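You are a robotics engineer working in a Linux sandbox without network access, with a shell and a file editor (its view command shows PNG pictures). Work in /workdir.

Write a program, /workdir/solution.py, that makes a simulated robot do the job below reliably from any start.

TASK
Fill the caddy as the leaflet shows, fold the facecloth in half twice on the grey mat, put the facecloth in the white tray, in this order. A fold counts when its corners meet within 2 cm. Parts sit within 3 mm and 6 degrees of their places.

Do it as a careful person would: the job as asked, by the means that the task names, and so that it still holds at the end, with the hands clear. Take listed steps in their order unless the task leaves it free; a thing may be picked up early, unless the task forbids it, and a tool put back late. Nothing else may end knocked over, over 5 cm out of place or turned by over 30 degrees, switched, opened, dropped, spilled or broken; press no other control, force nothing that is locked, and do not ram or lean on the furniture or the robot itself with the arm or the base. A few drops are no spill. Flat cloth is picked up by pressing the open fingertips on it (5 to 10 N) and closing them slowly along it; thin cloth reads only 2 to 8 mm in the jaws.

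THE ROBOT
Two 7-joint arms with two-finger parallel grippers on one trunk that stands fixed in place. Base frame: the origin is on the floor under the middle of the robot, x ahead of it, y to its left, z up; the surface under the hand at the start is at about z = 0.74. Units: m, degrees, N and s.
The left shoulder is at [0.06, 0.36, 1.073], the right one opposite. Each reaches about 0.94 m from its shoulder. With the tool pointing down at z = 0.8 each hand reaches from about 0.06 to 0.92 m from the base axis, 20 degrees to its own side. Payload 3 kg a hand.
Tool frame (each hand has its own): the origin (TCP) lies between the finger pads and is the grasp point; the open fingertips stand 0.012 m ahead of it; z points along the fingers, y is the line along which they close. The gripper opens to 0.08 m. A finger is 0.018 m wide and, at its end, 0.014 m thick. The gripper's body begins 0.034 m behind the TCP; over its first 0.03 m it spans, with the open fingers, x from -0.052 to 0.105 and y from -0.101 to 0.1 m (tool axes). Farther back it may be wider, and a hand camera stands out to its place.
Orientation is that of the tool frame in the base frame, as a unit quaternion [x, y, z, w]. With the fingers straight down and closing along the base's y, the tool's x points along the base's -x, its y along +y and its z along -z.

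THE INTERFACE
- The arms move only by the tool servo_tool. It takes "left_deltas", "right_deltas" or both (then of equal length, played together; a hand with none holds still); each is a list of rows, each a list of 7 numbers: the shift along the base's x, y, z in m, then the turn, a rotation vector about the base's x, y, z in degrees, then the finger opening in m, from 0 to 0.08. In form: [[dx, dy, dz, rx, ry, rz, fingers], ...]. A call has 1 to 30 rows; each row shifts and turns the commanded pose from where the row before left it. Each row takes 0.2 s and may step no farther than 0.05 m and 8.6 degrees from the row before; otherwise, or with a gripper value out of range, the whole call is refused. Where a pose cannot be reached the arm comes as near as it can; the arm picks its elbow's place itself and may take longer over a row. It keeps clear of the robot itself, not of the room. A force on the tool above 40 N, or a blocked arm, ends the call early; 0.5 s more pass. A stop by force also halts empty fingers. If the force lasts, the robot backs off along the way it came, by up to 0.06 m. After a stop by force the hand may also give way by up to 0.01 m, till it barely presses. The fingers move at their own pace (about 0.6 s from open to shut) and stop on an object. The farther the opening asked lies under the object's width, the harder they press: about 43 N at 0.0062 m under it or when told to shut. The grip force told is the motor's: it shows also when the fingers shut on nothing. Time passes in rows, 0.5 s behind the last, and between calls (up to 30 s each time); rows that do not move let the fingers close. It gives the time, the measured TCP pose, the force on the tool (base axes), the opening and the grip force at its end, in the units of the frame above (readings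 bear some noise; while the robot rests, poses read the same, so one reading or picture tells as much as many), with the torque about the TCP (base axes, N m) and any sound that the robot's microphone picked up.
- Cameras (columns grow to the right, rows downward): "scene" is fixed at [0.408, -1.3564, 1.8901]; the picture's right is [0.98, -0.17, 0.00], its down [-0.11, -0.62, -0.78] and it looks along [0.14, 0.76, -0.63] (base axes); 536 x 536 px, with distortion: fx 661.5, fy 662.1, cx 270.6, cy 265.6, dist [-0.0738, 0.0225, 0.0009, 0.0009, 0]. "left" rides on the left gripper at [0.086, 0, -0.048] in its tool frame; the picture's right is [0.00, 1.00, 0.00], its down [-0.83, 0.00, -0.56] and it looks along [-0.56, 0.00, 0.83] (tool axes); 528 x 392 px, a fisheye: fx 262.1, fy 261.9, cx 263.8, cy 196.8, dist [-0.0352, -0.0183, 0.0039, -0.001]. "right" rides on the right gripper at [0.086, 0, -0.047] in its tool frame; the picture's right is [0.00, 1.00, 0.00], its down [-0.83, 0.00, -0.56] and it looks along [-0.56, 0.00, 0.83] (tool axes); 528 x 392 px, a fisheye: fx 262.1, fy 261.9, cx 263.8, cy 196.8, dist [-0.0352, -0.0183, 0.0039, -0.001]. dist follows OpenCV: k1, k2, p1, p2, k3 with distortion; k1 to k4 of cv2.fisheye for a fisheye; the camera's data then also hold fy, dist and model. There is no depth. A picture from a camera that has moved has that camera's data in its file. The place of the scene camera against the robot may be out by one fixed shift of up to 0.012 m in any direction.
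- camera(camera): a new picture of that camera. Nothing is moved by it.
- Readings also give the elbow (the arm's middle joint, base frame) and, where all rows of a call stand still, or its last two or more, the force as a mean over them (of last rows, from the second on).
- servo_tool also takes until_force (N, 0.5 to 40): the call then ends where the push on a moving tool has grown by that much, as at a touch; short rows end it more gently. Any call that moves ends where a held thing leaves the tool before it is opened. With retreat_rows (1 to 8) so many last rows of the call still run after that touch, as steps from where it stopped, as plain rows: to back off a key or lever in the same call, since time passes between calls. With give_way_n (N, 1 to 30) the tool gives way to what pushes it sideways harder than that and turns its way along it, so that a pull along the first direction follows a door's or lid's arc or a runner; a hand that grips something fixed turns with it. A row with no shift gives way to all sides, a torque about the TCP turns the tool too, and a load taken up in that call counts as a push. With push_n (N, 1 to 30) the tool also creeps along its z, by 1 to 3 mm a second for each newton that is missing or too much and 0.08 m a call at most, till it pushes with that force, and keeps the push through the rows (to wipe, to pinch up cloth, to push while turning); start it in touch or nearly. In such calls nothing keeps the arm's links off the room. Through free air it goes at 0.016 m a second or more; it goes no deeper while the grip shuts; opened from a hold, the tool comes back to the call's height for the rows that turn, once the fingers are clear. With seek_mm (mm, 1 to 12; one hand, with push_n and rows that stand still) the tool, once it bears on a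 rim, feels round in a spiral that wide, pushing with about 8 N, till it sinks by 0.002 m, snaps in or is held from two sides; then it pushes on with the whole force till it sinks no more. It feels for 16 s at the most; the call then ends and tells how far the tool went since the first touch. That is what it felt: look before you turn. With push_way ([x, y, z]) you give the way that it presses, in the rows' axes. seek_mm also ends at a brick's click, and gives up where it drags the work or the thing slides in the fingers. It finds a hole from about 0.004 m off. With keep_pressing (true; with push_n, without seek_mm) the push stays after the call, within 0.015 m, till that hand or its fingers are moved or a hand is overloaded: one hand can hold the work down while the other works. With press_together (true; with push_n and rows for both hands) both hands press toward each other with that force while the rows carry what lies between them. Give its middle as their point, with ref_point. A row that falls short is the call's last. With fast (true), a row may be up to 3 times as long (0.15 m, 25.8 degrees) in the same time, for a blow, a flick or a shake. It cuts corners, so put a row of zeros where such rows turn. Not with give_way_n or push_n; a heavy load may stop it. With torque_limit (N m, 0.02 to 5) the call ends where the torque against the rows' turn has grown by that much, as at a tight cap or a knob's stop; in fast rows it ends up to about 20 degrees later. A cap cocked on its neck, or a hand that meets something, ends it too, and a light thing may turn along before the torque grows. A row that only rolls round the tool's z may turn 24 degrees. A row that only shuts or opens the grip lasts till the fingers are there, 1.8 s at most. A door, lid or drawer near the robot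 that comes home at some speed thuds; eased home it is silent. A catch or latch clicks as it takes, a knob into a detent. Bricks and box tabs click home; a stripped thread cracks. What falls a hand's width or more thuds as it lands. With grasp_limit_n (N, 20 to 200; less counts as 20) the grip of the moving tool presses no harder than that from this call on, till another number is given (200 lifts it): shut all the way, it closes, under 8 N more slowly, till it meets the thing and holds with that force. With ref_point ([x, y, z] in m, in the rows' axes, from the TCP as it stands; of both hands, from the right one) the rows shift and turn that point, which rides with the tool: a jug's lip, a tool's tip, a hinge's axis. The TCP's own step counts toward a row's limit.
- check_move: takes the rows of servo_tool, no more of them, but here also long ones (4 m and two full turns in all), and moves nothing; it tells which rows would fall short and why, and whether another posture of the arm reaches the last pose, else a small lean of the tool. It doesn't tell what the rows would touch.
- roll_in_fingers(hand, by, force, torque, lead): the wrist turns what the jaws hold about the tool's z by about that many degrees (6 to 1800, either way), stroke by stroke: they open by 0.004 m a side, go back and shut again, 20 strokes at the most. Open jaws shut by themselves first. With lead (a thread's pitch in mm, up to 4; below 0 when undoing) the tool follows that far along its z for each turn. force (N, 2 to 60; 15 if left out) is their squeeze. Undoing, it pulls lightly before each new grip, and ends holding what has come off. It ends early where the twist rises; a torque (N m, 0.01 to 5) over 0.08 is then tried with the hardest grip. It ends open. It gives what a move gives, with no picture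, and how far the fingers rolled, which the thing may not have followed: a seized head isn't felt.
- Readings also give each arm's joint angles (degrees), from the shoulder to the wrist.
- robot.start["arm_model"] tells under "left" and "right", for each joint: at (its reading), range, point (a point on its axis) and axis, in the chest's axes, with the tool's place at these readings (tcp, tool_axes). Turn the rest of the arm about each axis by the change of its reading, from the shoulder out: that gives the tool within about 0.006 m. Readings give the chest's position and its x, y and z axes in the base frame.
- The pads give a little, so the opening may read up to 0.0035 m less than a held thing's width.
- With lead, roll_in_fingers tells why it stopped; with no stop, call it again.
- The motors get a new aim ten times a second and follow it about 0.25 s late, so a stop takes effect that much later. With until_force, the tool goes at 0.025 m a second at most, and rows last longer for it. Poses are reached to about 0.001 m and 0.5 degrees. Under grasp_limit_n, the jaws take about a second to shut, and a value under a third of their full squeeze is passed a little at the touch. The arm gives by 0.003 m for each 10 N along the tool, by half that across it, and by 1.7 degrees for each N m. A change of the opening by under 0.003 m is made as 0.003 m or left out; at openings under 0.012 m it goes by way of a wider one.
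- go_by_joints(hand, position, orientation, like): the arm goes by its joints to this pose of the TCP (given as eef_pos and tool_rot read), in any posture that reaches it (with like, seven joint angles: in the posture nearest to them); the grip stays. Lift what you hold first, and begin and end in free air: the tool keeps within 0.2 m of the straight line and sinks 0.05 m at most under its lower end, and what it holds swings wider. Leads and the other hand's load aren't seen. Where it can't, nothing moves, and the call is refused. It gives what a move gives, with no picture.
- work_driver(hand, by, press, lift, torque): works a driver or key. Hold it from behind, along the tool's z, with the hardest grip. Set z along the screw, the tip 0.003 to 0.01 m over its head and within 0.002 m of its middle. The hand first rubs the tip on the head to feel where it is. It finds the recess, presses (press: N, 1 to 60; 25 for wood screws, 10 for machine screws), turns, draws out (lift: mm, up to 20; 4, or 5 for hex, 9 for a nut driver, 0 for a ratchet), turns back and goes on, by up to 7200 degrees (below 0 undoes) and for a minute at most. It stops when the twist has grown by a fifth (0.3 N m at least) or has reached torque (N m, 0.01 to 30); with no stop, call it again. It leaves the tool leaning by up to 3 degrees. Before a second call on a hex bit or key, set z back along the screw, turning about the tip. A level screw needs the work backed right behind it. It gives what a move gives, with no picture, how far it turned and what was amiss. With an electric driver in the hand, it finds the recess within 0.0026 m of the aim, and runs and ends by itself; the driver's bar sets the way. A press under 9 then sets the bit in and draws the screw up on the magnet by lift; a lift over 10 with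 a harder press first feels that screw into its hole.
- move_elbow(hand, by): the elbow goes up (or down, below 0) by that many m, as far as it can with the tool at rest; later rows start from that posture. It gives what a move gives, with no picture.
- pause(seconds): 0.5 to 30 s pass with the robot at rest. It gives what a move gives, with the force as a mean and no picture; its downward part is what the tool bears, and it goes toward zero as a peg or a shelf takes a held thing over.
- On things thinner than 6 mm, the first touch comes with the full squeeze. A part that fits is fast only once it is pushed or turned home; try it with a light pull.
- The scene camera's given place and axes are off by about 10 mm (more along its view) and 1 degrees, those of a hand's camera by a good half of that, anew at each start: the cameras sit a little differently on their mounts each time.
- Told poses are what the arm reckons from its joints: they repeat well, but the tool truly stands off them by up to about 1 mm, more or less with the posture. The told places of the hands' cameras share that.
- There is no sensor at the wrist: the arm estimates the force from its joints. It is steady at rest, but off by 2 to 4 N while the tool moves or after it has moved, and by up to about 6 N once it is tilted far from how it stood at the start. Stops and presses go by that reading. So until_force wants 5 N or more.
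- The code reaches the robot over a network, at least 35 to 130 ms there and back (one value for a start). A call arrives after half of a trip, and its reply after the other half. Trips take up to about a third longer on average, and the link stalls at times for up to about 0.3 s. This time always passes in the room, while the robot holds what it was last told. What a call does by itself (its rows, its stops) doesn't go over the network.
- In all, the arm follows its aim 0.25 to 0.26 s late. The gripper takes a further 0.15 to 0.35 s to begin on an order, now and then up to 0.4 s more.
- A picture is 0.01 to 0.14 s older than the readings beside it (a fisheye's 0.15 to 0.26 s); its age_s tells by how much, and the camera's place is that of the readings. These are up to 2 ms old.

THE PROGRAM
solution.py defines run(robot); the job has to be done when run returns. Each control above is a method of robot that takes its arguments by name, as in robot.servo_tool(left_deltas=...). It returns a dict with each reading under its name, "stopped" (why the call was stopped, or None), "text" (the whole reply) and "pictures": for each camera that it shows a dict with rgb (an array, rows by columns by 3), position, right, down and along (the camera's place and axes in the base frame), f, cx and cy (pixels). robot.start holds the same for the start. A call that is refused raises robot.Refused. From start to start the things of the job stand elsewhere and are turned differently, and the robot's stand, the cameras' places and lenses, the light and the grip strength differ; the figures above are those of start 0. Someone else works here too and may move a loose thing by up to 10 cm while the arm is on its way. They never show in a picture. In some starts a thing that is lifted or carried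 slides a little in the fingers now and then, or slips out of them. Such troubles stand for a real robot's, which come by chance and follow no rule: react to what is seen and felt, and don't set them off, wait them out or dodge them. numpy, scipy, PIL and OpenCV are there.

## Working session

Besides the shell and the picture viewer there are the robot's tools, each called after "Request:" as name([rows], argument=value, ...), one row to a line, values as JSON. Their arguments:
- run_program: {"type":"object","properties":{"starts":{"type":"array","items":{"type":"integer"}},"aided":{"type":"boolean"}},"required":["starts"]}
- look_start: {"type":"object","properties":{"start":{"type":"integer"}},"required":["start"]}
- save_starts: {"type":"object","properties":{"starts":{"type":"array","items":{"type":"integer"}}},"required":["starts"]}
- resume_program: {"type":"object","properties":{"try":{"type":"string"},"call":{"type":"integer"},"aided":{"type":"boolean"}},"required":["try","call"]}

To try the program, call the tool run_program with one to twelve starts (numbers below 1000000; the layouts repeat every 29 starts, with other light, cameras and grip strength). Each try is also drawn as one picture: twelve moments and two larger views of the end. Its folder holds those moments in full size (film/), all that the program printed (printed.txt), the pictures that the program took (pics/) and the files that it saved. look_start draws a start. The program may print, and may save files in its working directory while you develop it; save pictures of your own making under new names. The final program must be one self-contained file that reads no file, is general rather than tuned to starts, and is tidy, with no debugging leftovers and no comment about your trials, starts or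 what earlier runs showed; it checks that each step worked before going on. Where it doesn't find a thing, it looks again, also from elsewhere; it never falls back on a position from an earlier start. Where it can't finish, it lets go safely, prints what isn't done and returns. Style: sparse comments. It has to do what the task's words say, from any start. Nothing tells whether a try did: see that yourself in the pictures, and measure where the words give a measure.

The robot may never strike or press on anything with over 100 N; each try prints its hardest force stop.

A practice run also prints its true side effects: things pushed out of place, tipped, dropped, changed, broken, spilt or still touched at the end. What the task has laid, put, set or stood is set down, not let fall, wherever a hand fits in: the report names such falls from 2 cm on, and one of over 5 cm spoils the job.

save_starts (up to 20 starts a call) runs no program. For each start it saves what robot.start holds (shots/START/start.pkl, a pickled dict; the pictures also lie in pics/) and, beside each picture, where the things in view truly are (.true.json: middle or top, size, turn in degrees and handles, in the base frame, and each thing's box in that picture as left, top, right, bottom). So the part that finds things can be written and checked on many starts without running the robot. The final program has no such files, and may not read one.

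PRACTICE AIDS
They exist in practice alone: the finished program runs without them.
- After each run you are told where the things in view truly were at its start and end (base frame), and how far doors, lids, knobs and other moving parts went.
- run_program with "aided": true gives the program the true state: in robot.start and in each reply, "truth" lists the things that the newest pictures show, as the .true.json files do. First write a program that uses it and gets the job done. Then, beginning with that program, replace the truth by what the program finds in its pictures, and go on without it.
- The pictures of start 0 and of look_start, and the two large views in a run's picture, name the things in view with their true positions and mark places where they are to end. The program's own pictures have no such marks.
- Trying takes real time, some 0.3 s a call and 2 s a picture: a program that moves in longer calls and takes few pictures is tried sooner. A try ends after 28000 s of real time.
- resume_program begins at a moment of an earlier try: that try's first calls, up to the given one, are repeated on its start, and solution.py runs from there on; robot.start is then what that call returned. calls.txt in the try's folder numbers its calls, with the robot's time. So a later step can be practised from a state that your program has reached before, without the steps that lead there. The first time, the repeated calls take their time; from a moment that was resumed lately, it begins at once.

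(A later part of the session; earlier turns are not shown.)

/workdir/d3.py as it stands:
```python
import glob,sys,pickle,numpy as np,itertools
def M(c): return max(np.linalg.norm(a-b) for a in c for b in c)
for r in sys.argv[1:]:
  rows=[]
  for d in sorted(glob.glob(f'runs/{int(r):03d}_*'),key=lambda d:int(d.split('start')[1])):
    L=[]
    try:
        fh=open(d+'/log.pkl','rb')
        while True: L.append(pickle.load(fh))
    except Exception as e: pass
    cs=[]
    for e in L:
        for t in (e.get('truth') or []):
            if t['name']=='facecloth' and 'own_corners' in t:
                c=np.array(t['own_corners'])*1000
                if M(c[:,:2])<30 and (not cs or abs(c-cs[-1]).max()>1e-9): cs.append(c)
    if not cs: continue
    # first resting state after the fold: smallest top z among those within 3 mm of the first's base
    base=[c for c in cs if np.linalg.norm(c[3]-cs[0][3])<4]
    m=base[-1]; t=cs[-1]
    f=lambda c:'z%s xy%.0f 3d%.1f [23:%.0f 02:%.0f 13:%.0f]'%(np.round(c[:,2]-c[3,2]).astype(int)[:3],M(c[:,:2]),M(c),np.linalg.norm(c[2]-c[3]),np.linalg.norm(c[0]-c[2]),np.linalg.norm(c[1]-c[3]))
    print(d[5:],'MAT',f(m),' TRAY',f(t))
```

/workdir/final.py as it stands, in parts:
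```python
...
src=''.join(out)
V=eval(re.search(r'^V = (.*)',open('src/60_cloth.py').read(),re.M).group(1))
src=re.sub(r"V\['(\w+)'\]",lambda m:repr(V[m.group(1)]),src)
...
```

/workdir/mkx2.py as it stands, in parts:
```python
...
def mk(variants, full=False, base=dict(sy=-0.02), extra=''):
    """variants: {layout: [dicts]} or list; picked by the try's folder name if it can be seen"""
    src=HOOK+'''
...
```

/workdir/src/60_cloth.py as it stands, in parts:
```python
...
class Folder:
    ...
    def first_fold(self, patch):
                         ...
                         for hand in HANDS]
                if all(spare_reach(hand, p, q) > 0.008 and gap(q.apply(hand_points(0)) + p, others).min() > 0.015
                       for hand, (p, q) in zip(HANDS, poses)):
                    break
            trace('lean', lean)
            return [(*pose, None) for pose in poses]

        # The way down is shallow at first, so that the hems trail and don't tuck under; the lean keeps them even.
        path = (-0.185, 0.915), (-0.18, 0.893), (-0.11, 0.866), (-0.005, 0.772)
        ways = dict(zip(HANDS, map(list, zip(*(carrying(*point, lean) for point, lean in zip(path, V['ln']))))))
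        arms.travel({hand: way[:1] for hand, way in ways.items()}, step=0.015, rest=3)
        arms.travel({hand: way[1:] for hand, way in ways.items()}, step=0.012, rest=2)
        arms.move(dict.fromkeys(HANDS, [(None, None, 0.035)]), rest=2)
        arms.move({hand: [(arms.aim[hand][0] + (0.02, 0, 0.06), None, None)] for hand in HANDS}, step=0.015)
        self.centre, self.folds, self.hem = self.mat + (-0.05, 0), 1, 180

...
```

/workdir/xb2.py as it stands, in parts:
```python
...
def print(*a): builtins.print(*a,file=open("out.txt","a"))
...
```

Request:
run_program(starts=[464,465,466,467,468,469,470,471,472,473], aided=true)

```text
start 464: the program ran to its end; ended at 223 s after 96 calls; force stops 0; side effects: none; picture: runs/109_start464/film.png
truly, at the start (base frame, m): manicure caddy middle [0.792, 0.342, 0.752], turned 83.0 degrees; hand mist bottle middle [0.736, 0.498, 0.783], turned 88.0 degrees; cotton pad jar middle [0.603, 0.276, 0.765], turned -163.0 degrees; buffer block middle [0.83, 0.144, 0.782], turned -1.0 degrees; hand balm tub middle [0.605, 0.152, 0.766], turned -49.0 degrees; finger bowl middle [0.561, 0.355, 0.757], turned -81.0 degrees; cuticle oil dropper middle [0.676, 0.507, 0.775], turned 61.0 degrees; scrubbing brush middle [0.7, 0.133, 0.752], turned 173.0 degrees; wooden jar lid middle [0.529, -0.31, 0.753], turned 125.0 degrees; facecloth middle [0.693, -0.086, 0.743], its own corners [[0.53, 0.054, 0.743], [0.563, -0.246, 0.743], [0.845, -0.221, 0.743], [0.813, 0.078, 0.744]], 100% lying open; grey mat top [0.695, -0.06, 0.74], turned -90.0 degrees; tray top [0.736, -0.393, 0.744], turned -90.0 degrees; white tray middle [0.736, -0.393, 0.755], turned -90.0 degrees; manicure leaflet middle [1.023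, -0.044, 0.873], turned -76.0 degrees
truly, at the end (base frame, m): manicure caddy middle [0.792, 0.342, 0.752], turned 83.0 degrees; hand mist bottle middle [0.736, 0.498, 0.783], turned 88.0 degrees; cotton pad jar middle [0.603, 0.276, 0.765], turned -163.0 degrees; buffer block middle [0.83, 0.144, 0.782], turned -1.0 degrees; hand balm tub middle [0.605, 0.152, 0.766], turned -49.0 degrees; finger bowl middle [0.561, 0.355, 0.757], turned -81.0 degrees; cuticle oil dropper middle [0.676, 0.507, 0.775], turned 61.0 degrees; scrubbing brush middle [0.7, 0.133, 0.752], turned 173.0 degrees; wooden jar lid middle [0.529, -0.31, 0.753], turned 125.0 degrees; facecloth middle [0.739, -0.397, 0.757], its own corners [[0.654, -0.45, 0.753], [0.647, -0.439, 0.761], [0.659, -0.442, 0.765], [0.661, -0.448, 0.747]], 28% lying open; grey mat top [0.695, -0.06, 0.74], turned -90.0 degrees; tray top [0.736, -0.393, 0.744], turned -90.0 degrees; white tray middle [0.736, -0.393, 0.755], turned -90.0 degrees

start 465: the program ran to its end; ended at 220 s after 96 calls; force stops 0; side effects: none; picture: runs/109_start465/film.png
truly, at the start (base frame, m): manicure caddy middle [0.786, 0.289, 0.752], turned -92.0 degrees; hand mist bottle middle [0.78, 0.509, 0.783], turned 40.0 degrees; cotton pad jar middle [0.666, 0.262, 0.765], turned -81.0 degrees; buffer block middle [0.603, 0.486, 0.782], turned 55.0 degrees; hand balm tub middle [0.664, 0.162, 0.766], turned -11.0 degrees; finger bowl middle [0.611, 0.36, 0.757], turned -122.0 degrees; cuticle oil dropper middle [0.556, 0.249, 0.775], turned -162.0 degrees; scrubbing brush middle [0.592, 0.165, 0.752], turned 128.0 degrees; wooden jar lid middle [0.55, -0.371, 0.753], turned 26.0 degrees; facecloth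 middle [0.721, -0.085, 0.743], its own corners [[0.601, 0.093, 0.743], [0.553, -0.205, 0.743], [0.832, -0.256, 0.743], [0.88, 0.041, 0.744]], 100% lying open; grey mat top [0.695, -0.06, 0.74], turned -90.0 degrees; tray top [0.704, -0.372, 0.744], turned -90.0 degrees; white tray middle [0.704, -0.372, 0.755], turned -90.0 degrees
truly, at the end (base frame, m): manicure caddy middle [0.786, 0.289, 0.752], turned -92.0 degrees; hand mist bottle middle [0.78, 0.509, 0.783], turned 40.0 degrees; cotton pad jar middle [0.666, 0.262, 0.765], turned -81.0 degrees; buffer block middle [0.603, 0.486, 0.782], turned 55.0 degrees; hand balm tub middle [0.664, 0.162, 0.766], turned -11.0 degrees; finger bowl middle [0.611, 0.36, 0.757], turned -122.0 degrees; cuticle oil dropper middle [0.556, 0.249, 0.775], turned -162.0 degrees; scrubbing brush middle [0.592, 0.165, 0.752], turned 128.0 degrees; wooden jar lid middle [0.55, -0.371, 0.753], turned 26.0 degrees; facecloth middle [0.705, -0.377, 0.76], its own corners [[0.616, -0.417, 0.752], [0.618, -0.416, 0.76], [0.629, -0.423, 0.764], [0.625, -0.424, 0.747]], 27% lying open; grey mat top [0.695, -0.06, 0.74], turned -90.0 degrees; tray top [0.704, -0.372, 0.744], turned -90.0 degrees; white tray middle [0.704, -0.372, 0.755], turned -90.0 degrees

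start 466: the program ran to its end; ended at 227 s after 96 calls; force stops 0; side effects: none; picture: runs/109_start466/film.png
truly, at the start (base frame, m): manicure caddy middle [0.775, 0.412, 0.752], turned 62.0 degrees; hand mist bottle middle [0.627, 0.426, 0.783], turned 10.0 degrees; cotton pad jar middle [0.586, 0.359, 0.765], turned -5.0 degrees; buffer block middle [0.601, 0.509, 0.782], turned 55.0 degrees; hand balm tub middle [0.724, 0.191, 0.766], turned -52.0 degrees; finger bowl middle [0.562, 0.438, 0.757], turned -94.0 degrees; cuticle oil dropper middle [0.627, 0.201, 0.775], turned 122.0 degrees; scrubbing brush middle [0.555, 0.226, 0.752], turned -67.0 degrees; wooden jar lid middle [0.563, -0.333, 0.753], turned -173.0 degrees; facecloth middle [0.698, -0.026, 0.743], its own corners [[0.56, 0.138, 0.743], [0.544, -0.163, 0.743], [0.827, -0.184, 0.743], [0.843, 0.117, 0.744]], 100% lying open; grey mat top [0.695, -0.01, 0.74], turned -90.0 degrees; tray top [0.72, -0.344, 0.744], turned -88.0 degrees; white tray middle [0.72, -0.344, 0.755], turned -88.0 degrees
truly, at the end (base frame, m): manicure caddy middle [0.775, 0.412, 0.752], turned 62.0 degrees; hand mist bottle middle [0.627, 0.426, 0.783], turned 10.0 degrees; cotton pad jar middle [0.586, 0.359, 0.765], turned -5.0 degrees; buffer block middle [0.601, 0.509, 0.782], turned 55.0 degrees; hand balm tub middle [0.724, 0.191, 0.766], turned -52.0 degrees; finger bowl middle [0.562, 0.438, 0.757], turned -94.0 degrees; cuticle oil dropper middle [0.627, 0.201, 0.775], turned 122.0 degrees; scrubbing brush middle [0.555, 0.226, 0.752], turned -67.0 degrees; wooden jar lid middle [0.563, -0.333, 0.753], turned -173.0 degrees; facecloth middle [0.718, -0.351, 0.76],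 its own corners [[0.633, -0.4, 0.752], [0.635, -0.397, 0.762], [0.642, -0.4, 0.766], [0.646, -0.405, 0.747]], 27% lying open; grey mat top [0.695, -0.01, 0.74], turned -90.0 degrees; tray top [0.72, -0.344, 0.744], turned -88.0 degrees; white tray middle [0.72, -0.344, 0.755], turned -88.0 degrees

start 467: the program ran to its end; ended at 221 s after 96 calls; force stops 0; side effects: none; picture: runs/109_start467/film.png
truly, at the start (base frame, m): manicure caddy middle [0.776, 0.211, 0.752], turned -96.0 degrees; hand mist bottle middle [0.568, 0.383, 0.783], turned 156.0 degrees; cotton pad jar middle [0.571, 0.227, 0.765], turned 38.0 degrees; buffer block middle [0.747, 0.382, 0.782], turned 96.0 degrees; hand balm tub middle [0.645, 0.261, 0.766], turned 168.0 degrees; finger bowl middle [0.561, 0.314, 0.757], turned -100.0 degrees; cuticle oil dropper middle [0.657, 0.135, 0.775], turned 173.0 degrees; scrubbing brush middle [0.562, 0.109, 0.752], turned -53.0 degrees; wooden jar lid middle [0.581, -0.396, 0.753], turned -5.0 degrees; facecloth middle [0.739, -0.105, 0.743], its own corners [[0.591, 0.05, 0.743], [0.594, -0.252, 0.743], [0.878, -0.254, 0.743], [0.874, 0.047, 0.744]], 100% lying open; grey mat top [0.695, -0.11, 0.74], turned -90.0 degrees; tray top [0.822, -0.437, 0.744], turned -79.0 degrees; white tray middle [0.822, -0.437, 0.755], turned -79.0 degrees
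truly, at the end (base frame, m): manicure caddy middle [0.776, 0.211, 0.752], turned -96.0 degrees; hand mist bottle middle [0.568, 0.383, 0.783], turned 156.0 degrees; cotton pad jar middle [0.571, 0.227, 0.765], turned 38.0 degrees; buffer block middle [0.747, 0.382, 0.782], turned 96.0 degrees; hand balm tub middle [0.645, 0.261, 0.766], turned 168.0 degrees; finger bowl middle [0.561, 0.314, 0.757], turned -100.0 degrees; cuticle oil dropper middle [0.657, 0.135, 0.775], turned 173.0 degrees; scrubbing brush middle [0.562, 0.109, 0.752], turned -53.0 degrees; wooden jar lid middle [0.581, -0.396, 0.753], turned -5.0 degrees; facecloth middle [0.82, -0.439, 0.757], its own corners [[0.745, -0.508, 0.753], [0.744, -0.502, 0.761], [0.756, -0.503, 0.766], [0.754, -0.508, 0.747]], 27% lying open; grey mat top [0.695, -0.11, 0.74], turned -90.0 degrees; tray top [0.822, -0.437, 0.744], turned -79.0 degrees; white tray middle [0.822, -0.437, 0.755], turned -79.0 degrees

start 468: the program ran to its end; ended at 228 s after 96 calls; force stops 0; side effects: none; picture: runs/109_start468/film.png
truly, at the start (base frame, m): manicure caddy middle [0.838, 0.264, 0.752], turned -82.0 degrees; hand mist bottle middle [0.747, 0.463, 0.783], turned -152.0 degrees; cotton pad jar middle [0.683, 0.312, 0.765], turned -131.0 degrees; buffer block middle [0.675, 0.214, 0.782], turned -89.0 degrees; hand balm tub middle [0.672, 0.156, 0.766], turned -79.0 degrees; finger bowl middle [0.633, 0.425, 0.757], turned -60.0 degrees; cuticle oil dropper middle [0.595, 0.354, 0.775], turned -76.0 degrees; scrubbing brush middle [0.604, 0.239, 0.752], turned 94.0 degrees; wooden jar lid middle [0.675, -0.409, 0.753], turned -178.0 degrees; facecloth middle [0.73, -0.085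, 0.743], its own corners [[0.572, 0.06, 0.743], [0.594, -0.24, 0.743], [0.878, -0.225, 0.743], [0.856, 0.075, 0.744]], 100% lying open; grey mat top [0.745, -0.06, 0.74], turned -90.0 degrees; tray top [0.892, -0.377, 0.744], turned -60.0 degrees
truly, at the end (base frame, m): manicure caddy middle [0.838, 0.264, 0.752], turned -82.0 degrees; hand mist bottle middle [0.747, 0.463, 0.783], turned -152.0 degrees; cotton pad jar middle [0.683, 0.312, 0.765], turned -131.0 degrees; buffer block middle [0.675, 0.214, 0.782], turned -89.0 degrees; hand balm tub middle [0.672, 0.156, 0.766], turned -79.0 degrees; finger bowl middle [0.633, 0.425, 0.757], turned -60.0 degrees; cuticle oil dropper middle [0.595, 0.354, 0.775], turned -76.0 degrees; scrubbing brush middle [0.604, 0.239, 0.752], turned 94.0 degrees; wooden jar lid middle [0.675, -0.409, 0.753], turned -178.0 degrees; facecloth middle [0.892, -0.379, 0.758], its own corners [[0.849, -0.469, 0.752], [0.845, -0.466, 0.761], [0.853, -0.462, 0.765], [0.86, -0.467, 0.747]], 28% lying open; grey mat top [0.745, -0.06, 0.74], turned -90.0 degrees; tray top [0.892, -0.377, 0.744], turned -60.0 degrees; white tray middle [0.892, -0.377, 0.755], turned -60.0 degrees

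start 469: the program ran to its end; ended at 227 s after 96 calls; force stops 0; side effects: none; picture: runs/109_start469/film.png
truly, at the start (base frame, m): manicure caddy middle [0.818, 0.366, 0.752], turned -85.0 degrees; hand mist bottle middle [0.643, 0.298, 0.783], turned 116.0 degrees; cotton pad jar middle [0.635, 0.431, 0.765], turned -77.0 degrees; buffer block middle [0.594, 0.527, 0.782], turned -106.0 degrees; hand balm tub middle [0.557, 0.369, 0.766], turned -144.0 degrees; finger bowl middle [0.58, 0.612, 0.757], turned 117.0 degrees; cuticle oil dropper middle [0.561, 0.285, 0.775], turned 55.0 degrees; scrubbing brush middle [0.808, 0.573, 0.752], turned -81.0 degrees; wooden jar lid middle [0.584, -0.189, 0.753], turned -175.0 degrees; facecloth middle [0.741, 0.045, 0.743], its own corners [[0.599, 0.205, 0.743], [0.59, -0.096, 0.743], [0.873, -0.11, 0.743], [0.882, 0.191, 0.744]], 100% lying open; grey mat top [0.695, 0.04, 0.74], turned -90.0 degrees; tray top [0.77, -0.32, 0.744], turned -68.0 degrees
truly, at the end (base frame, m): manicure caddy middle [0.818, 0.366, 0.752], turned -85.0 degrees; hand mist bottle middle [0.643, 0.298, 0.783], turned 116.0 degrees; cotton pad jar middle [0.635, 0.431, 0.765], turned -77.0 degrees; buffer block middle [0.594, 0.527, 0.782], turned -106.0 degrees; hand balm tub middle [0.557, 0.369, 0.766], turned -144.0 degrees; finger bowl middle [0.58, 0.612, 0.757], turned 117.0 degrees; cuticle oil dropper middle [0.561, 0.285, 0.775], turned 55.0 degrees; scrubbing brush middle [0.808, 0.573, 0.752], turned -81.0 degrees; wooden jar lid middle [0.584, -0.189, 0.753], turned -175.0 degrees; facecloth middle [0.769, -0.323, 0.759], its own corners [[0.711, -0.403, 0.753], [0.709, -0.396, 0.761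], [0.721, -0.4, 0.764], [0.718, -0.401, 0.747]], 27% lying open; grey mat top [0.695, 0.04, 0.74], turned -90.0 degrees; tray top [0.77, -0.32, 0.744], turned -68.0 degrees; white tray middle [0.77, -0.32, 0.755], turned -68.0 degrees

start 470: the program ran to its end; ended at 230 s after 96 calls; force stops 0; side effects: none; picture: runs/109_start470/film.png
truly, at the start (base frame, m): manicure caddy middle [0.817, 0.246, 0.752], turned 96.0 degrees; hand mist bottle middle [0.557, 0.423, 0.783], turned -73.0 degrees; cotton pad jar middle [0.642, 0.456, 0.765], turned -67.0 degrees; buffer block middle [0.561, 0.195, 0.782], turned 16.0 degrees; hand balm tub middle [0.639, 0.175, 0.766], turned -47.0 degrees; finger bowl middle [0.556, 0.359, 0.757], turned -94.0 degrees; cuticle oil dropper middle [0.563, 0.243, 0.775], turned -127.0 degrees; scrubbing brush middle [0.671, 0.304, 0.752], turned -159.0 degrees; wooden jar lid middle [0.616, -0.26, 0.753], turned 85.0 degrees; facecloth middle [0.72, -0.08, 0.743], its own corners [[0.592, 0.092, 0.743], [0.558, -0.207, 0.743], [0.838, -0.246, 0.743], [0.873, 0.053, 0.744]], 100% lying open; grey mat top [0.695, -0.06, 0.74], turned -90.0 degrees; tray top [0.763, -0.36, 0.744], turned -92.0 degrees; white tray middle [0.763, -0.36, 0.755], turned -92.0 degrees
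truly, at the end (base frame, m): manicure caddy middle [0.817, 0.246, 0.752], turned 96.0 degrees; hand mist bottle middle [0.557, 0.423, 0.783], turned -73.0 degrees; cotton pad jar middle [0.642, 0.456, 0.765], turned -67.0 degrees; buffer block middle [0.561, 0.195, 0.782], turned 16.0 degrees; hand balm tub middle [0.639, 0.175, 0.766], turned -47.0 degrees; finger bowl middle [0.556, 0.359, 0.757], turned -94.0 degrees; cuticle oil dropper middle [0.563, 0.243, 0.775], turned -127.0 degrees; scrubbing brush middle [0.671, 0.304, 0.752], turned -159.0 degrees; wooden jar lid middle [0.616, -0.26, 0.753], turned 85.0 degrees; facecloth middle [0.762, -0.361, 0.757], its own corners [[0.682, -0.421, 0.752], [0.681, -0.414, 0.76], [0.686, -0.415, 0.766], [0.695, -0.427, 0.747]], 28% lying open; grey mat top [0.695, -0.06, 0.74], turned -90.0 degrees; tray top [0.763, -0.36, 0.744], turned -92.0 degrees; white tray middle [0.763, -0.36, 0.755], turned -92.0 degrees

start 471: the program ran to its end; ended at 233 s after 96 calls; force stops 0; side effects: none; picture: runs/109_start471/film.png
truly, at the start (base frame, m): manicure caddy middle [0.803, 0.163, 0.752], turned 81.0 degrees; hand mist bottle middle [0.731, 0.386, 0.783], turned -117.0 degrees; cotton pad jar middle [0.666, 0.211, 0.765], turned 91.0 degrees; buffer block middle [0.659, 0.341, 0.782], turned -15.0 degrees; hand balm tub middle [0.634, 0.101, 0.766], turned 119.0 degrees; finger bowl middle [0.569, 0.308, 0.757], turned 112.0 degrees; cuticle oil dropper middle [0.639, 0.275, 0.775], turned -141.0 degrees; scrubbing brush middle [0.569, 0.164, 0.752], turned -78.0 degrees; wooden jar lid middle [0.664, -0.465, 0.753], turned 122.0 degrees; facecloth middle [0.719, -0.202, 0.743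], its own corners [[0.572, -0.046, 0.743], [0.573, -0.347, 0.743], [0.856, -0.352, 0.743], [0.856, -0.051, 0.744]], 100% lying open; grey mat top [0.695, -0.16, 0.74], turned -90.0 degrees; tray top [0.84, -0.488, 0.744], turned -106.0 degrees
truly, at the end (base frame, m): manicure caddy middle [0.803, 0.163, 0.752], turned 81.0 degrees; hand mist bottle middle [0.731, 0.386, 0.783], turned -117.0 degrees; cotton pad jar middle [0.666, 0.211, 0.765], turned 91.0 degrees; buffer block middle [0.659, 0.341, 0.782], turned -15.0 degrees; hand balm tub middle [0.634, 0.101, 0.766], turned 119.0 degrees; finger bowl middle [0.569, 0.308, 0.757], turned 112.0 degrees; cuticle oil dropper middle [0.639, 0.275, 0.775], turned -141.0 degrees; scrubbing brush middle [0.569, 0.164, 0.752], turned -78.0 degrees; wooden jar lid middle [0.664, -0.465, 0.753], turned 122.0 degrees; facecloth middle [0.84, -0.49, 0.759], its own corners [[0.746, -0.514, 0.751], [0.742, -0.511, 0.758], [0.748, -0.512, 0.763], [0.757, -0.522, 0.747]], 28% lying open; grey mat top [0.695, -0.16, 0.74], turned -90.0 degrees; tray top [0.84, -0.488, 0.744], turned -106.0 degrees; white tray middle [0.84, -0.488, 0.755], turned -106.0 degrees

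start 472: the program ran to its end; ended at 257 s after 114 calls; force stops 0; side effects: none; picture: runs/109_start472/film.png
truly, at the start (base frame, m): manicure caddy middle [0.851, 0.355, 0.752], turned -78.0 degrees; hand mist bottle middle [0.731, 0.537, 0.783], turned -128.0 degrees; cotton pad jar middle [0.716, 0.238, 0.765], turned -171.0 degrees; buffer block middle [0.628, 0.626, 0.782], turned -117.0 degrees; hand balm tub middle [0.609, 0.256, 0.766], turned 68.0 degrees; finger bowl middle [0.656, 0.474, 0.757], turned 172.0 degrees; cuticle oil dropper middle [0.727, 0.598, 0.775], turned -133.0 degrees; scrubbing brush middle [0.678, 0.39, 0.752], turned -16.0 degrees; wooden jar lid middle [0.637, -0.191, 0.753], turned -89.0 degrees; facecloth middle [0.721, 0.045, 0.743], its own corners [[0.565, 0.192, 0.743], [0.584, -0.108, 0.743], [0.867, -0.097, 0.743], [0.849, 0.203, 0.744]], 100% lying open; grey mat top [0.745, 0.04, 0.74], turned -90.0 degrees; tray top [0.823, -0.294, 0.744], turned -107.0 degrees
truly, at the end (base frame, m): manicure caddy middle [0.851, 0.355, 0.752], turned -78.0 degrees; hand mist bottle middle [0.731, 0.537, 0.783], turned -128.0 degrees; cotton pad jar middle [0.716, 0.238, 0.765], turned -171.0 degrees; buffer block middle [0.628, 0.626, 0.782], turned -117.0 degrees; hand balm tub middle [0.609, 0.256, 0.766], turned 68.0 degrees; finger bowl middle [0.656, 0.474, 0.757], turned 172.0 degrees; cuticle oil dropper middle [0.727, 0.598, 0.775], turned -133.0 degrees; scrubbing brush middle [0.678, 0.39, 0.752], turned -16.0 degrees; wooden jar lid middle [0.637, -0.191, 0.753], turned -89.0 degrees; facecloth middle [0.822, -0.299, 0.758], its own corners [[0.724, -0.326, 0.753], [0.726, -0.323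, 0.761], [0.739, -0.33, 0.765], [0.734, -0.318, 0.747]], 27% lying open; grey mat top [0.745, 0.04, 0.74], turned -90.0 degrees; tray top [0.823, -0.294, 0.744], turned -107.0 degrees; white tray middle [0.823, -0.294, 0.755], turned -107.0 degrees

start 473: the program ran to its end; ended at 224 s after 96 calls; force stops 0; side effects: none; picture: runs/109_start473/film.png
truly, at the start (base frame, m): manicure caddy middle [0.823, 0.326, 0.752], turned 90.0 degrees; hand mist bottle middle [0.581, 0.398, 0.783], turned 177.0 degrees; cotton pad jar middle [0.674, 0.418, 0.765], turned -111.0 degrees; buffer block middle [0.714, 0.274, 0.782], turned 125.0 degrees; hand balm tub middle [0.787, 0.144, 0.766], turned -58.0 degrees; finger bowl middle [0.676, 0.145, 0.757], turned 105.0 degrees; cuticle oil dropper middle [0.591, 0.186, 0.775], turned -161.0 degrees; scrubbing brush middle [0.592, 0.309, 0.752], turned 111.0 degrees; wooden jar lid middle [0.555, -0.436, 0.753], turned -141.0 degrees; facecloth middle [0.734, -0.079, 0.743], its own corners [[0.598, 0.086, 0.743], [0.578, -0.214, 0.743], [0.861, -0.238, 0.743], [0.88, 0.062, 0.744]], 100% lying open; grey mat top [0.695, -0.06, 0.74], turned -90.0 degrees; tray top [0.739, -0.363, 0.744], turned -74.0 degrees
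truly, at the end (base frame, m): manicure caddy middle [0.823, 0.326, 0.752], turned 90.0 degrees; hand mist bottle middle [0.581, 0.398, 0.783], turned 177.0 degrees; cotton pad jar middle [0.674, 0.418, 0.765], turned -111.0 degrees; buffer block middle [0.714, 0.274, 0.782], turned 125.0 degrees; hand balm tub middle [0.787, 0.144, 0.766], turned -58.0 degrees; finger bowl middle [0.676, 0.145, 0.757], turned 105.0 degrees; cuticle oil dropper middle [0.591, 0.186, 0.775], turned -161.0 degrees; wooden jar lid middle [0.555, -0.436, 0.753], turned -141.0 degrees; facecloth middle [0.739, -0.365, 0.76], its own corners [[0.67, -0.432, 0.752], [0.669, -0.43, 0.76], [0.675, -0.432, 0.765], [0.68, -0.435, 0.747]], 27% lying open; grey mat top [0.695, -0.06, 0.74], turned -90.0 degrees; tray top [0.739, -0.363, 0.744], turned -74.0 degrees; white tray middle [0.739, -0.363, 0.755], turned -74.0 degrees
```

```bash
cd /workdir && python3 sd.py 109; python3 d3.py 109; for d in runs/109_*; do grep -h " lean " $d/out.txt | awk '{printf "%s ",$3}'; echo; done
```

```text
464  L-10,3 R0,4 L4,7 R1,0 op4.9 =(-8,4)(-5,13)(-7,2)M14 t73 =(-9,6)(-8,17)(-8,7)M19 t71 op9.3
    TRAY(6,0) =(-4,6)(5,16)(5,3)M17 t75
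465  L-1,7 R0,6 L8,1 R3,1 op5.1 =(1,8)(1,12)(1,2)M12 t75 =(0,7)(-1,13)(-2,4)M13 t75 op9.3
    TRAY(4,-2) =(5,10)(6,9)(2,-4)M14 t80
466  L1,8 R-1,7 L8,0 R2,1 op5.2 =(1,8)(3,11)(2,4)M11 t76 =(1,8)(3,14)(1,8)M14 t75 op9.6
    TRAY(4,0) =(3,14)(6,12)(4,5)M14 t82
467  L-9,2 R-1,4 L3,7 R1,1 op4.9 =(-7,3)(-7,6)(-7,-3)M9 t74 =(-7,6)(-9,10)(-10,2)M13 t69 op9.5
    TRAY(2,2) =(0,9)(6,10)(5,-2)M12 t78
468  L-1,7 R-1,7 L8,0 R2,2 op5.0 =(0,7)(2,15)(2,6)M15 t73 =(-1,8)(3,19)(3,11)M19 t74 op9.0
    TRAY(6,3) =(2,11)(6,14)(7,5)M15 t77
469  L-2,4 R4,3 L5,2 R0,-2 op5.0 =(-2,5)(3,13)(-3,2)M13 t77 =(-2,5)(2,13)(-4,4)M13 t76 op9.4
    TRAY(2,2) =(-1,7)(7,8)(0,-3)M13 t82
470  L-1,7 R-1,7 L8,-1 R3,1 op5.3 =(2,9)(3,14)(4,10)M14 t77 =(1,9)(3,17)(4,13)M17 t80 op9.3
    TRAY(6,3) =(4,14)(11,16)(11,10)M19 t85
471  L-4,8 R-2,7 L8,2 R2,3 op5.4 =(-2,8)(-1,19)(0,15)M19 t73 =(-3,9)(0,22)(1,18)M22 t74 op9.3
    TRAY(5,3) =(2,13)(3,18)(5,13)M19 t77
472  L-15,3 R2,2 L2,15 R-2,-1 op4.8 =(-15,4)(-14,9)(-16,-4)M17 t72 =(-14,7)(-15,12)(-17,3)M19 t72 op9.2
    TRAY(6,-2) =(-12,6)(-8,5)(-9,-10)M16 t83
473  L-1,7 R-1,8 L8,0 R4,2 op5.3 =(1,8)(1,10)(3,8)M10 t77 =(0,8)(-1,12)(-1,10)M12 t77 op9.7
    TRAY(4,3) =(4,10)(6,11)(3,5)M12 t84
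109_start464 MAT z[ 5 13 18] xy14 3d19.4 [23:19 02:13 13:19]  TRAY z[ 6 14 18] xy17 3d21.7 [23:19 02:15 13:22]
109_start465 MAT z[ 6 14 18] xy12 3d18.4 [23:18 02:13 13:18]  TRAY z[ 5 13 17] xy14 3d18.7 [23:17 02:19 13:17]
109_start466 MAT z[ 6 13 18] xy11 3d18.5 [23:19 02:13 13:17]  TRAY z[ 5 15 19] xy14 3d20.2 [23:20 02:17 13:20]
109_start467 MAT z[ 6 14 18] xy9 3d19.5 [23:20 02:13 13:17]  TRAY z[ 6 14 19] xy12 3d19.7 [23:20 02:18 13:18]
109_start468 MAT z[ 5 13 18] xy15 3d19.9 [23:19 02:13 13:20]  TRAY z[ 5 14 18] xy15 3d20.5 [23:20 02:15 13:21]
109_start469 MAT z[ 6 14 18] xy13 3d19.2 [23:18 02:12 13:19]  TRAY z[ 6 14 17] xy13 3d17.4 [23:17 02:15 13:17]
109_start470 MAT z[ 5 13 18] xy14 3d20.8 [23:21 02:13 13:19]  TRAY z[ 5 13 19] xy19 3d24.2 [23:24 02:16 13:23]
109_start471 MAT z[ 5 12 17] xy19 3d22.7 [23:23 02:14 13:22]  TRAY z[ 4 11 16] xy19 3d21.6 [23:21 02:12 13:22]
109_start472 MAT z[ 5 13 18] xy17 3d24.2 [23:24 02:15 13:21]  TRAY z[ 6 14 18] xy16 3d22.2 [23:22 02:20 13:17]
109_start473 MAT z[ 6 13 19] xy10 3d20.7 [23:21 02:13 13:16]  TRAY z[ 5 13 18] xy12 3d18.9 [23:19 02:14 13:18]
45 45 45 20 
45 45 45 20 
45 45 45 10 
45 45 45 15 
45 45 40 10 
45 45 45 20 
45 45 45 20 
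45 45 40 10 
45 45 40 10 
45 45 45 20 
```

```bash
cd /workdir && for d in runs/108_* runs/109_* runs/107_start43[2-5]; do python3 - $d <<'E'
import sys,numpy as np
d=sys.argv[1]; L=open(d+'/out.txt').read().split('\n')
def arr(l): return np.array(eval(l[l.index('[['):l.index(']]')+2]),float)
o=d[5:]
for i,l in enumerate(L):
    if ' outline 1' in l:
        P=arr(l); T=arr(L[i+1]); s=np.linalg.norm(P-np.roll(P,-1,0),axis=1)
        o+=' | '+' '.join('%.0f'%x for x in s)+' L%d,%d R%d,%d'%(*(T[0]-T[3]),*(T[1]-T[2]))
    if ' holds' in l: o+=' '+l.split('holds')[1]
print(o)
E
done
```

```text
108_start444  [0.0064, 0.0049] | 304 142 298 139 L-2,7 R-2,7
108_start445  [0.0061, 0.0068] | 301 142 300 145 L-9,3 R-1,4
108_start446  [0.0055, 0.0043] | 300 140 299 147 L-10,2 R1,3
108_start447  [0.0046, 0.0067] | 306 143 297 134 L3,9 R-2,8
108_start448  [0.0066, 0.0066] | 302 147 304 149 L-14,4 R-5,2
108_start449  [0.0059, 0.0043]
108_start450  [0.006, 0.0063] | 301 143 303 148 L-11,4 R-3,3
108_start451  [0.0042, 0.0044] | 302 140 298 138 L-3,4 R3,4
109_start464  [0.0067, 0.0063] | 302 140 300 146 L-10,3 R0,4 | 131 291 143 299 L4,7 R1,0
109_start465  [0.0044, 0.0046] | 305 140 296 137 L-1,7 R0,6 | 131 291 138 300 L8,1 R3,1
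109_start466  [0.0072, 0.0072] | 305 142 299 135 L1,8 R-1,7 | 131 290 135 294 L8,0 R2,1
109_start467  [0.0059, 0.0043] | 301 141 301 146 L-9,2 R-1,4 | 131 294 143 298 L3,7 R1,1
109_start468  [0.0043, 0.0043] | 304 141 298 138 L-1,7 R-1,7 | 130 285 137 296 L8,0 R2,2
109_start469  [0.0043, 0.0043] | 302 139 297 137 L-2,4 R4,3 | 128 293 138 291 L5,2 R0,-2
109_start470  [0.0061, 0.0069] | 306 143 300 135 L-1,7 R-1,7 | 131 289 137 302 L8,-1 R3,1
109_start471  [0.0065, 0.0074] | 304 142 298 141 L-4,8 R-2,7 | 132 285 140 300 L8,2 R2,3
109_start472  [0.006, 0.0061] | 302 142 300 149 L-15,3 R2,2 | 128 298 144 294 L2,15 R-2,-1
109_start473  [0.0046, 0.0046] | 304 140 296 135 L-1,7 R-1,8 | 132 289 136 301 L8,0 R4,2
107_start432  [0.0057, 0.0067] | 302 147 305 148 L-13,3 R-4,3 | 133 302 144 293 L2,12 R1,4
107_start433  [0.0046, 0.0048] | 303 146 306 149 L-13,4 R-5,4 | 133 301 144 294 L3,12 R1,6
107_start434  [0.0061, 0.0068] | 300 145 303 148 L-13,4 R-5,3 | 134 297 143 298 L4,11 R1,5
107_start435  [0.0063, 0.006] | 301 145 306 148 L-13,4 R-5,3 | 135 301 143 298 L4,13 R1,6
```

```bash
cd /workdir && python3 - <<'E'
s=open('src/60_cloth.py').read()
s=s.replace("path = (-0.185, 0.915), (-0.18, 0.893), (-0.11, 0.866), (-0.005, 0.772)","path = (-0.195, 0.915), (-0.19, 0.893), (-0.125, 0.866), (-0.072, 0.819), (-0.02, 0.772)")
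s=s.replace("self.mat + (-0.05, 0), 1, 180","self.mat + (-0.07, 0), 1, 180")
s=s.replace("FLAP[0]","V['f0']").replace("FLAP[1]","V['f1']")
open('src/60_cloth.py','w').write(s)
from mkx2 import mk
v=[dict(ln=(55,55,55,45,20),f0=0.029),dict(ln=(55,55,55,45,0),f0=0.032),dict(ln=(45,45,45,45,20),f0=0.032)]
mk({474+i:v[i%3] for i in range(29)},base=dict(stop=3,quit=1,n=6,f1=-0.005))
E
```

```text
(no output)
```

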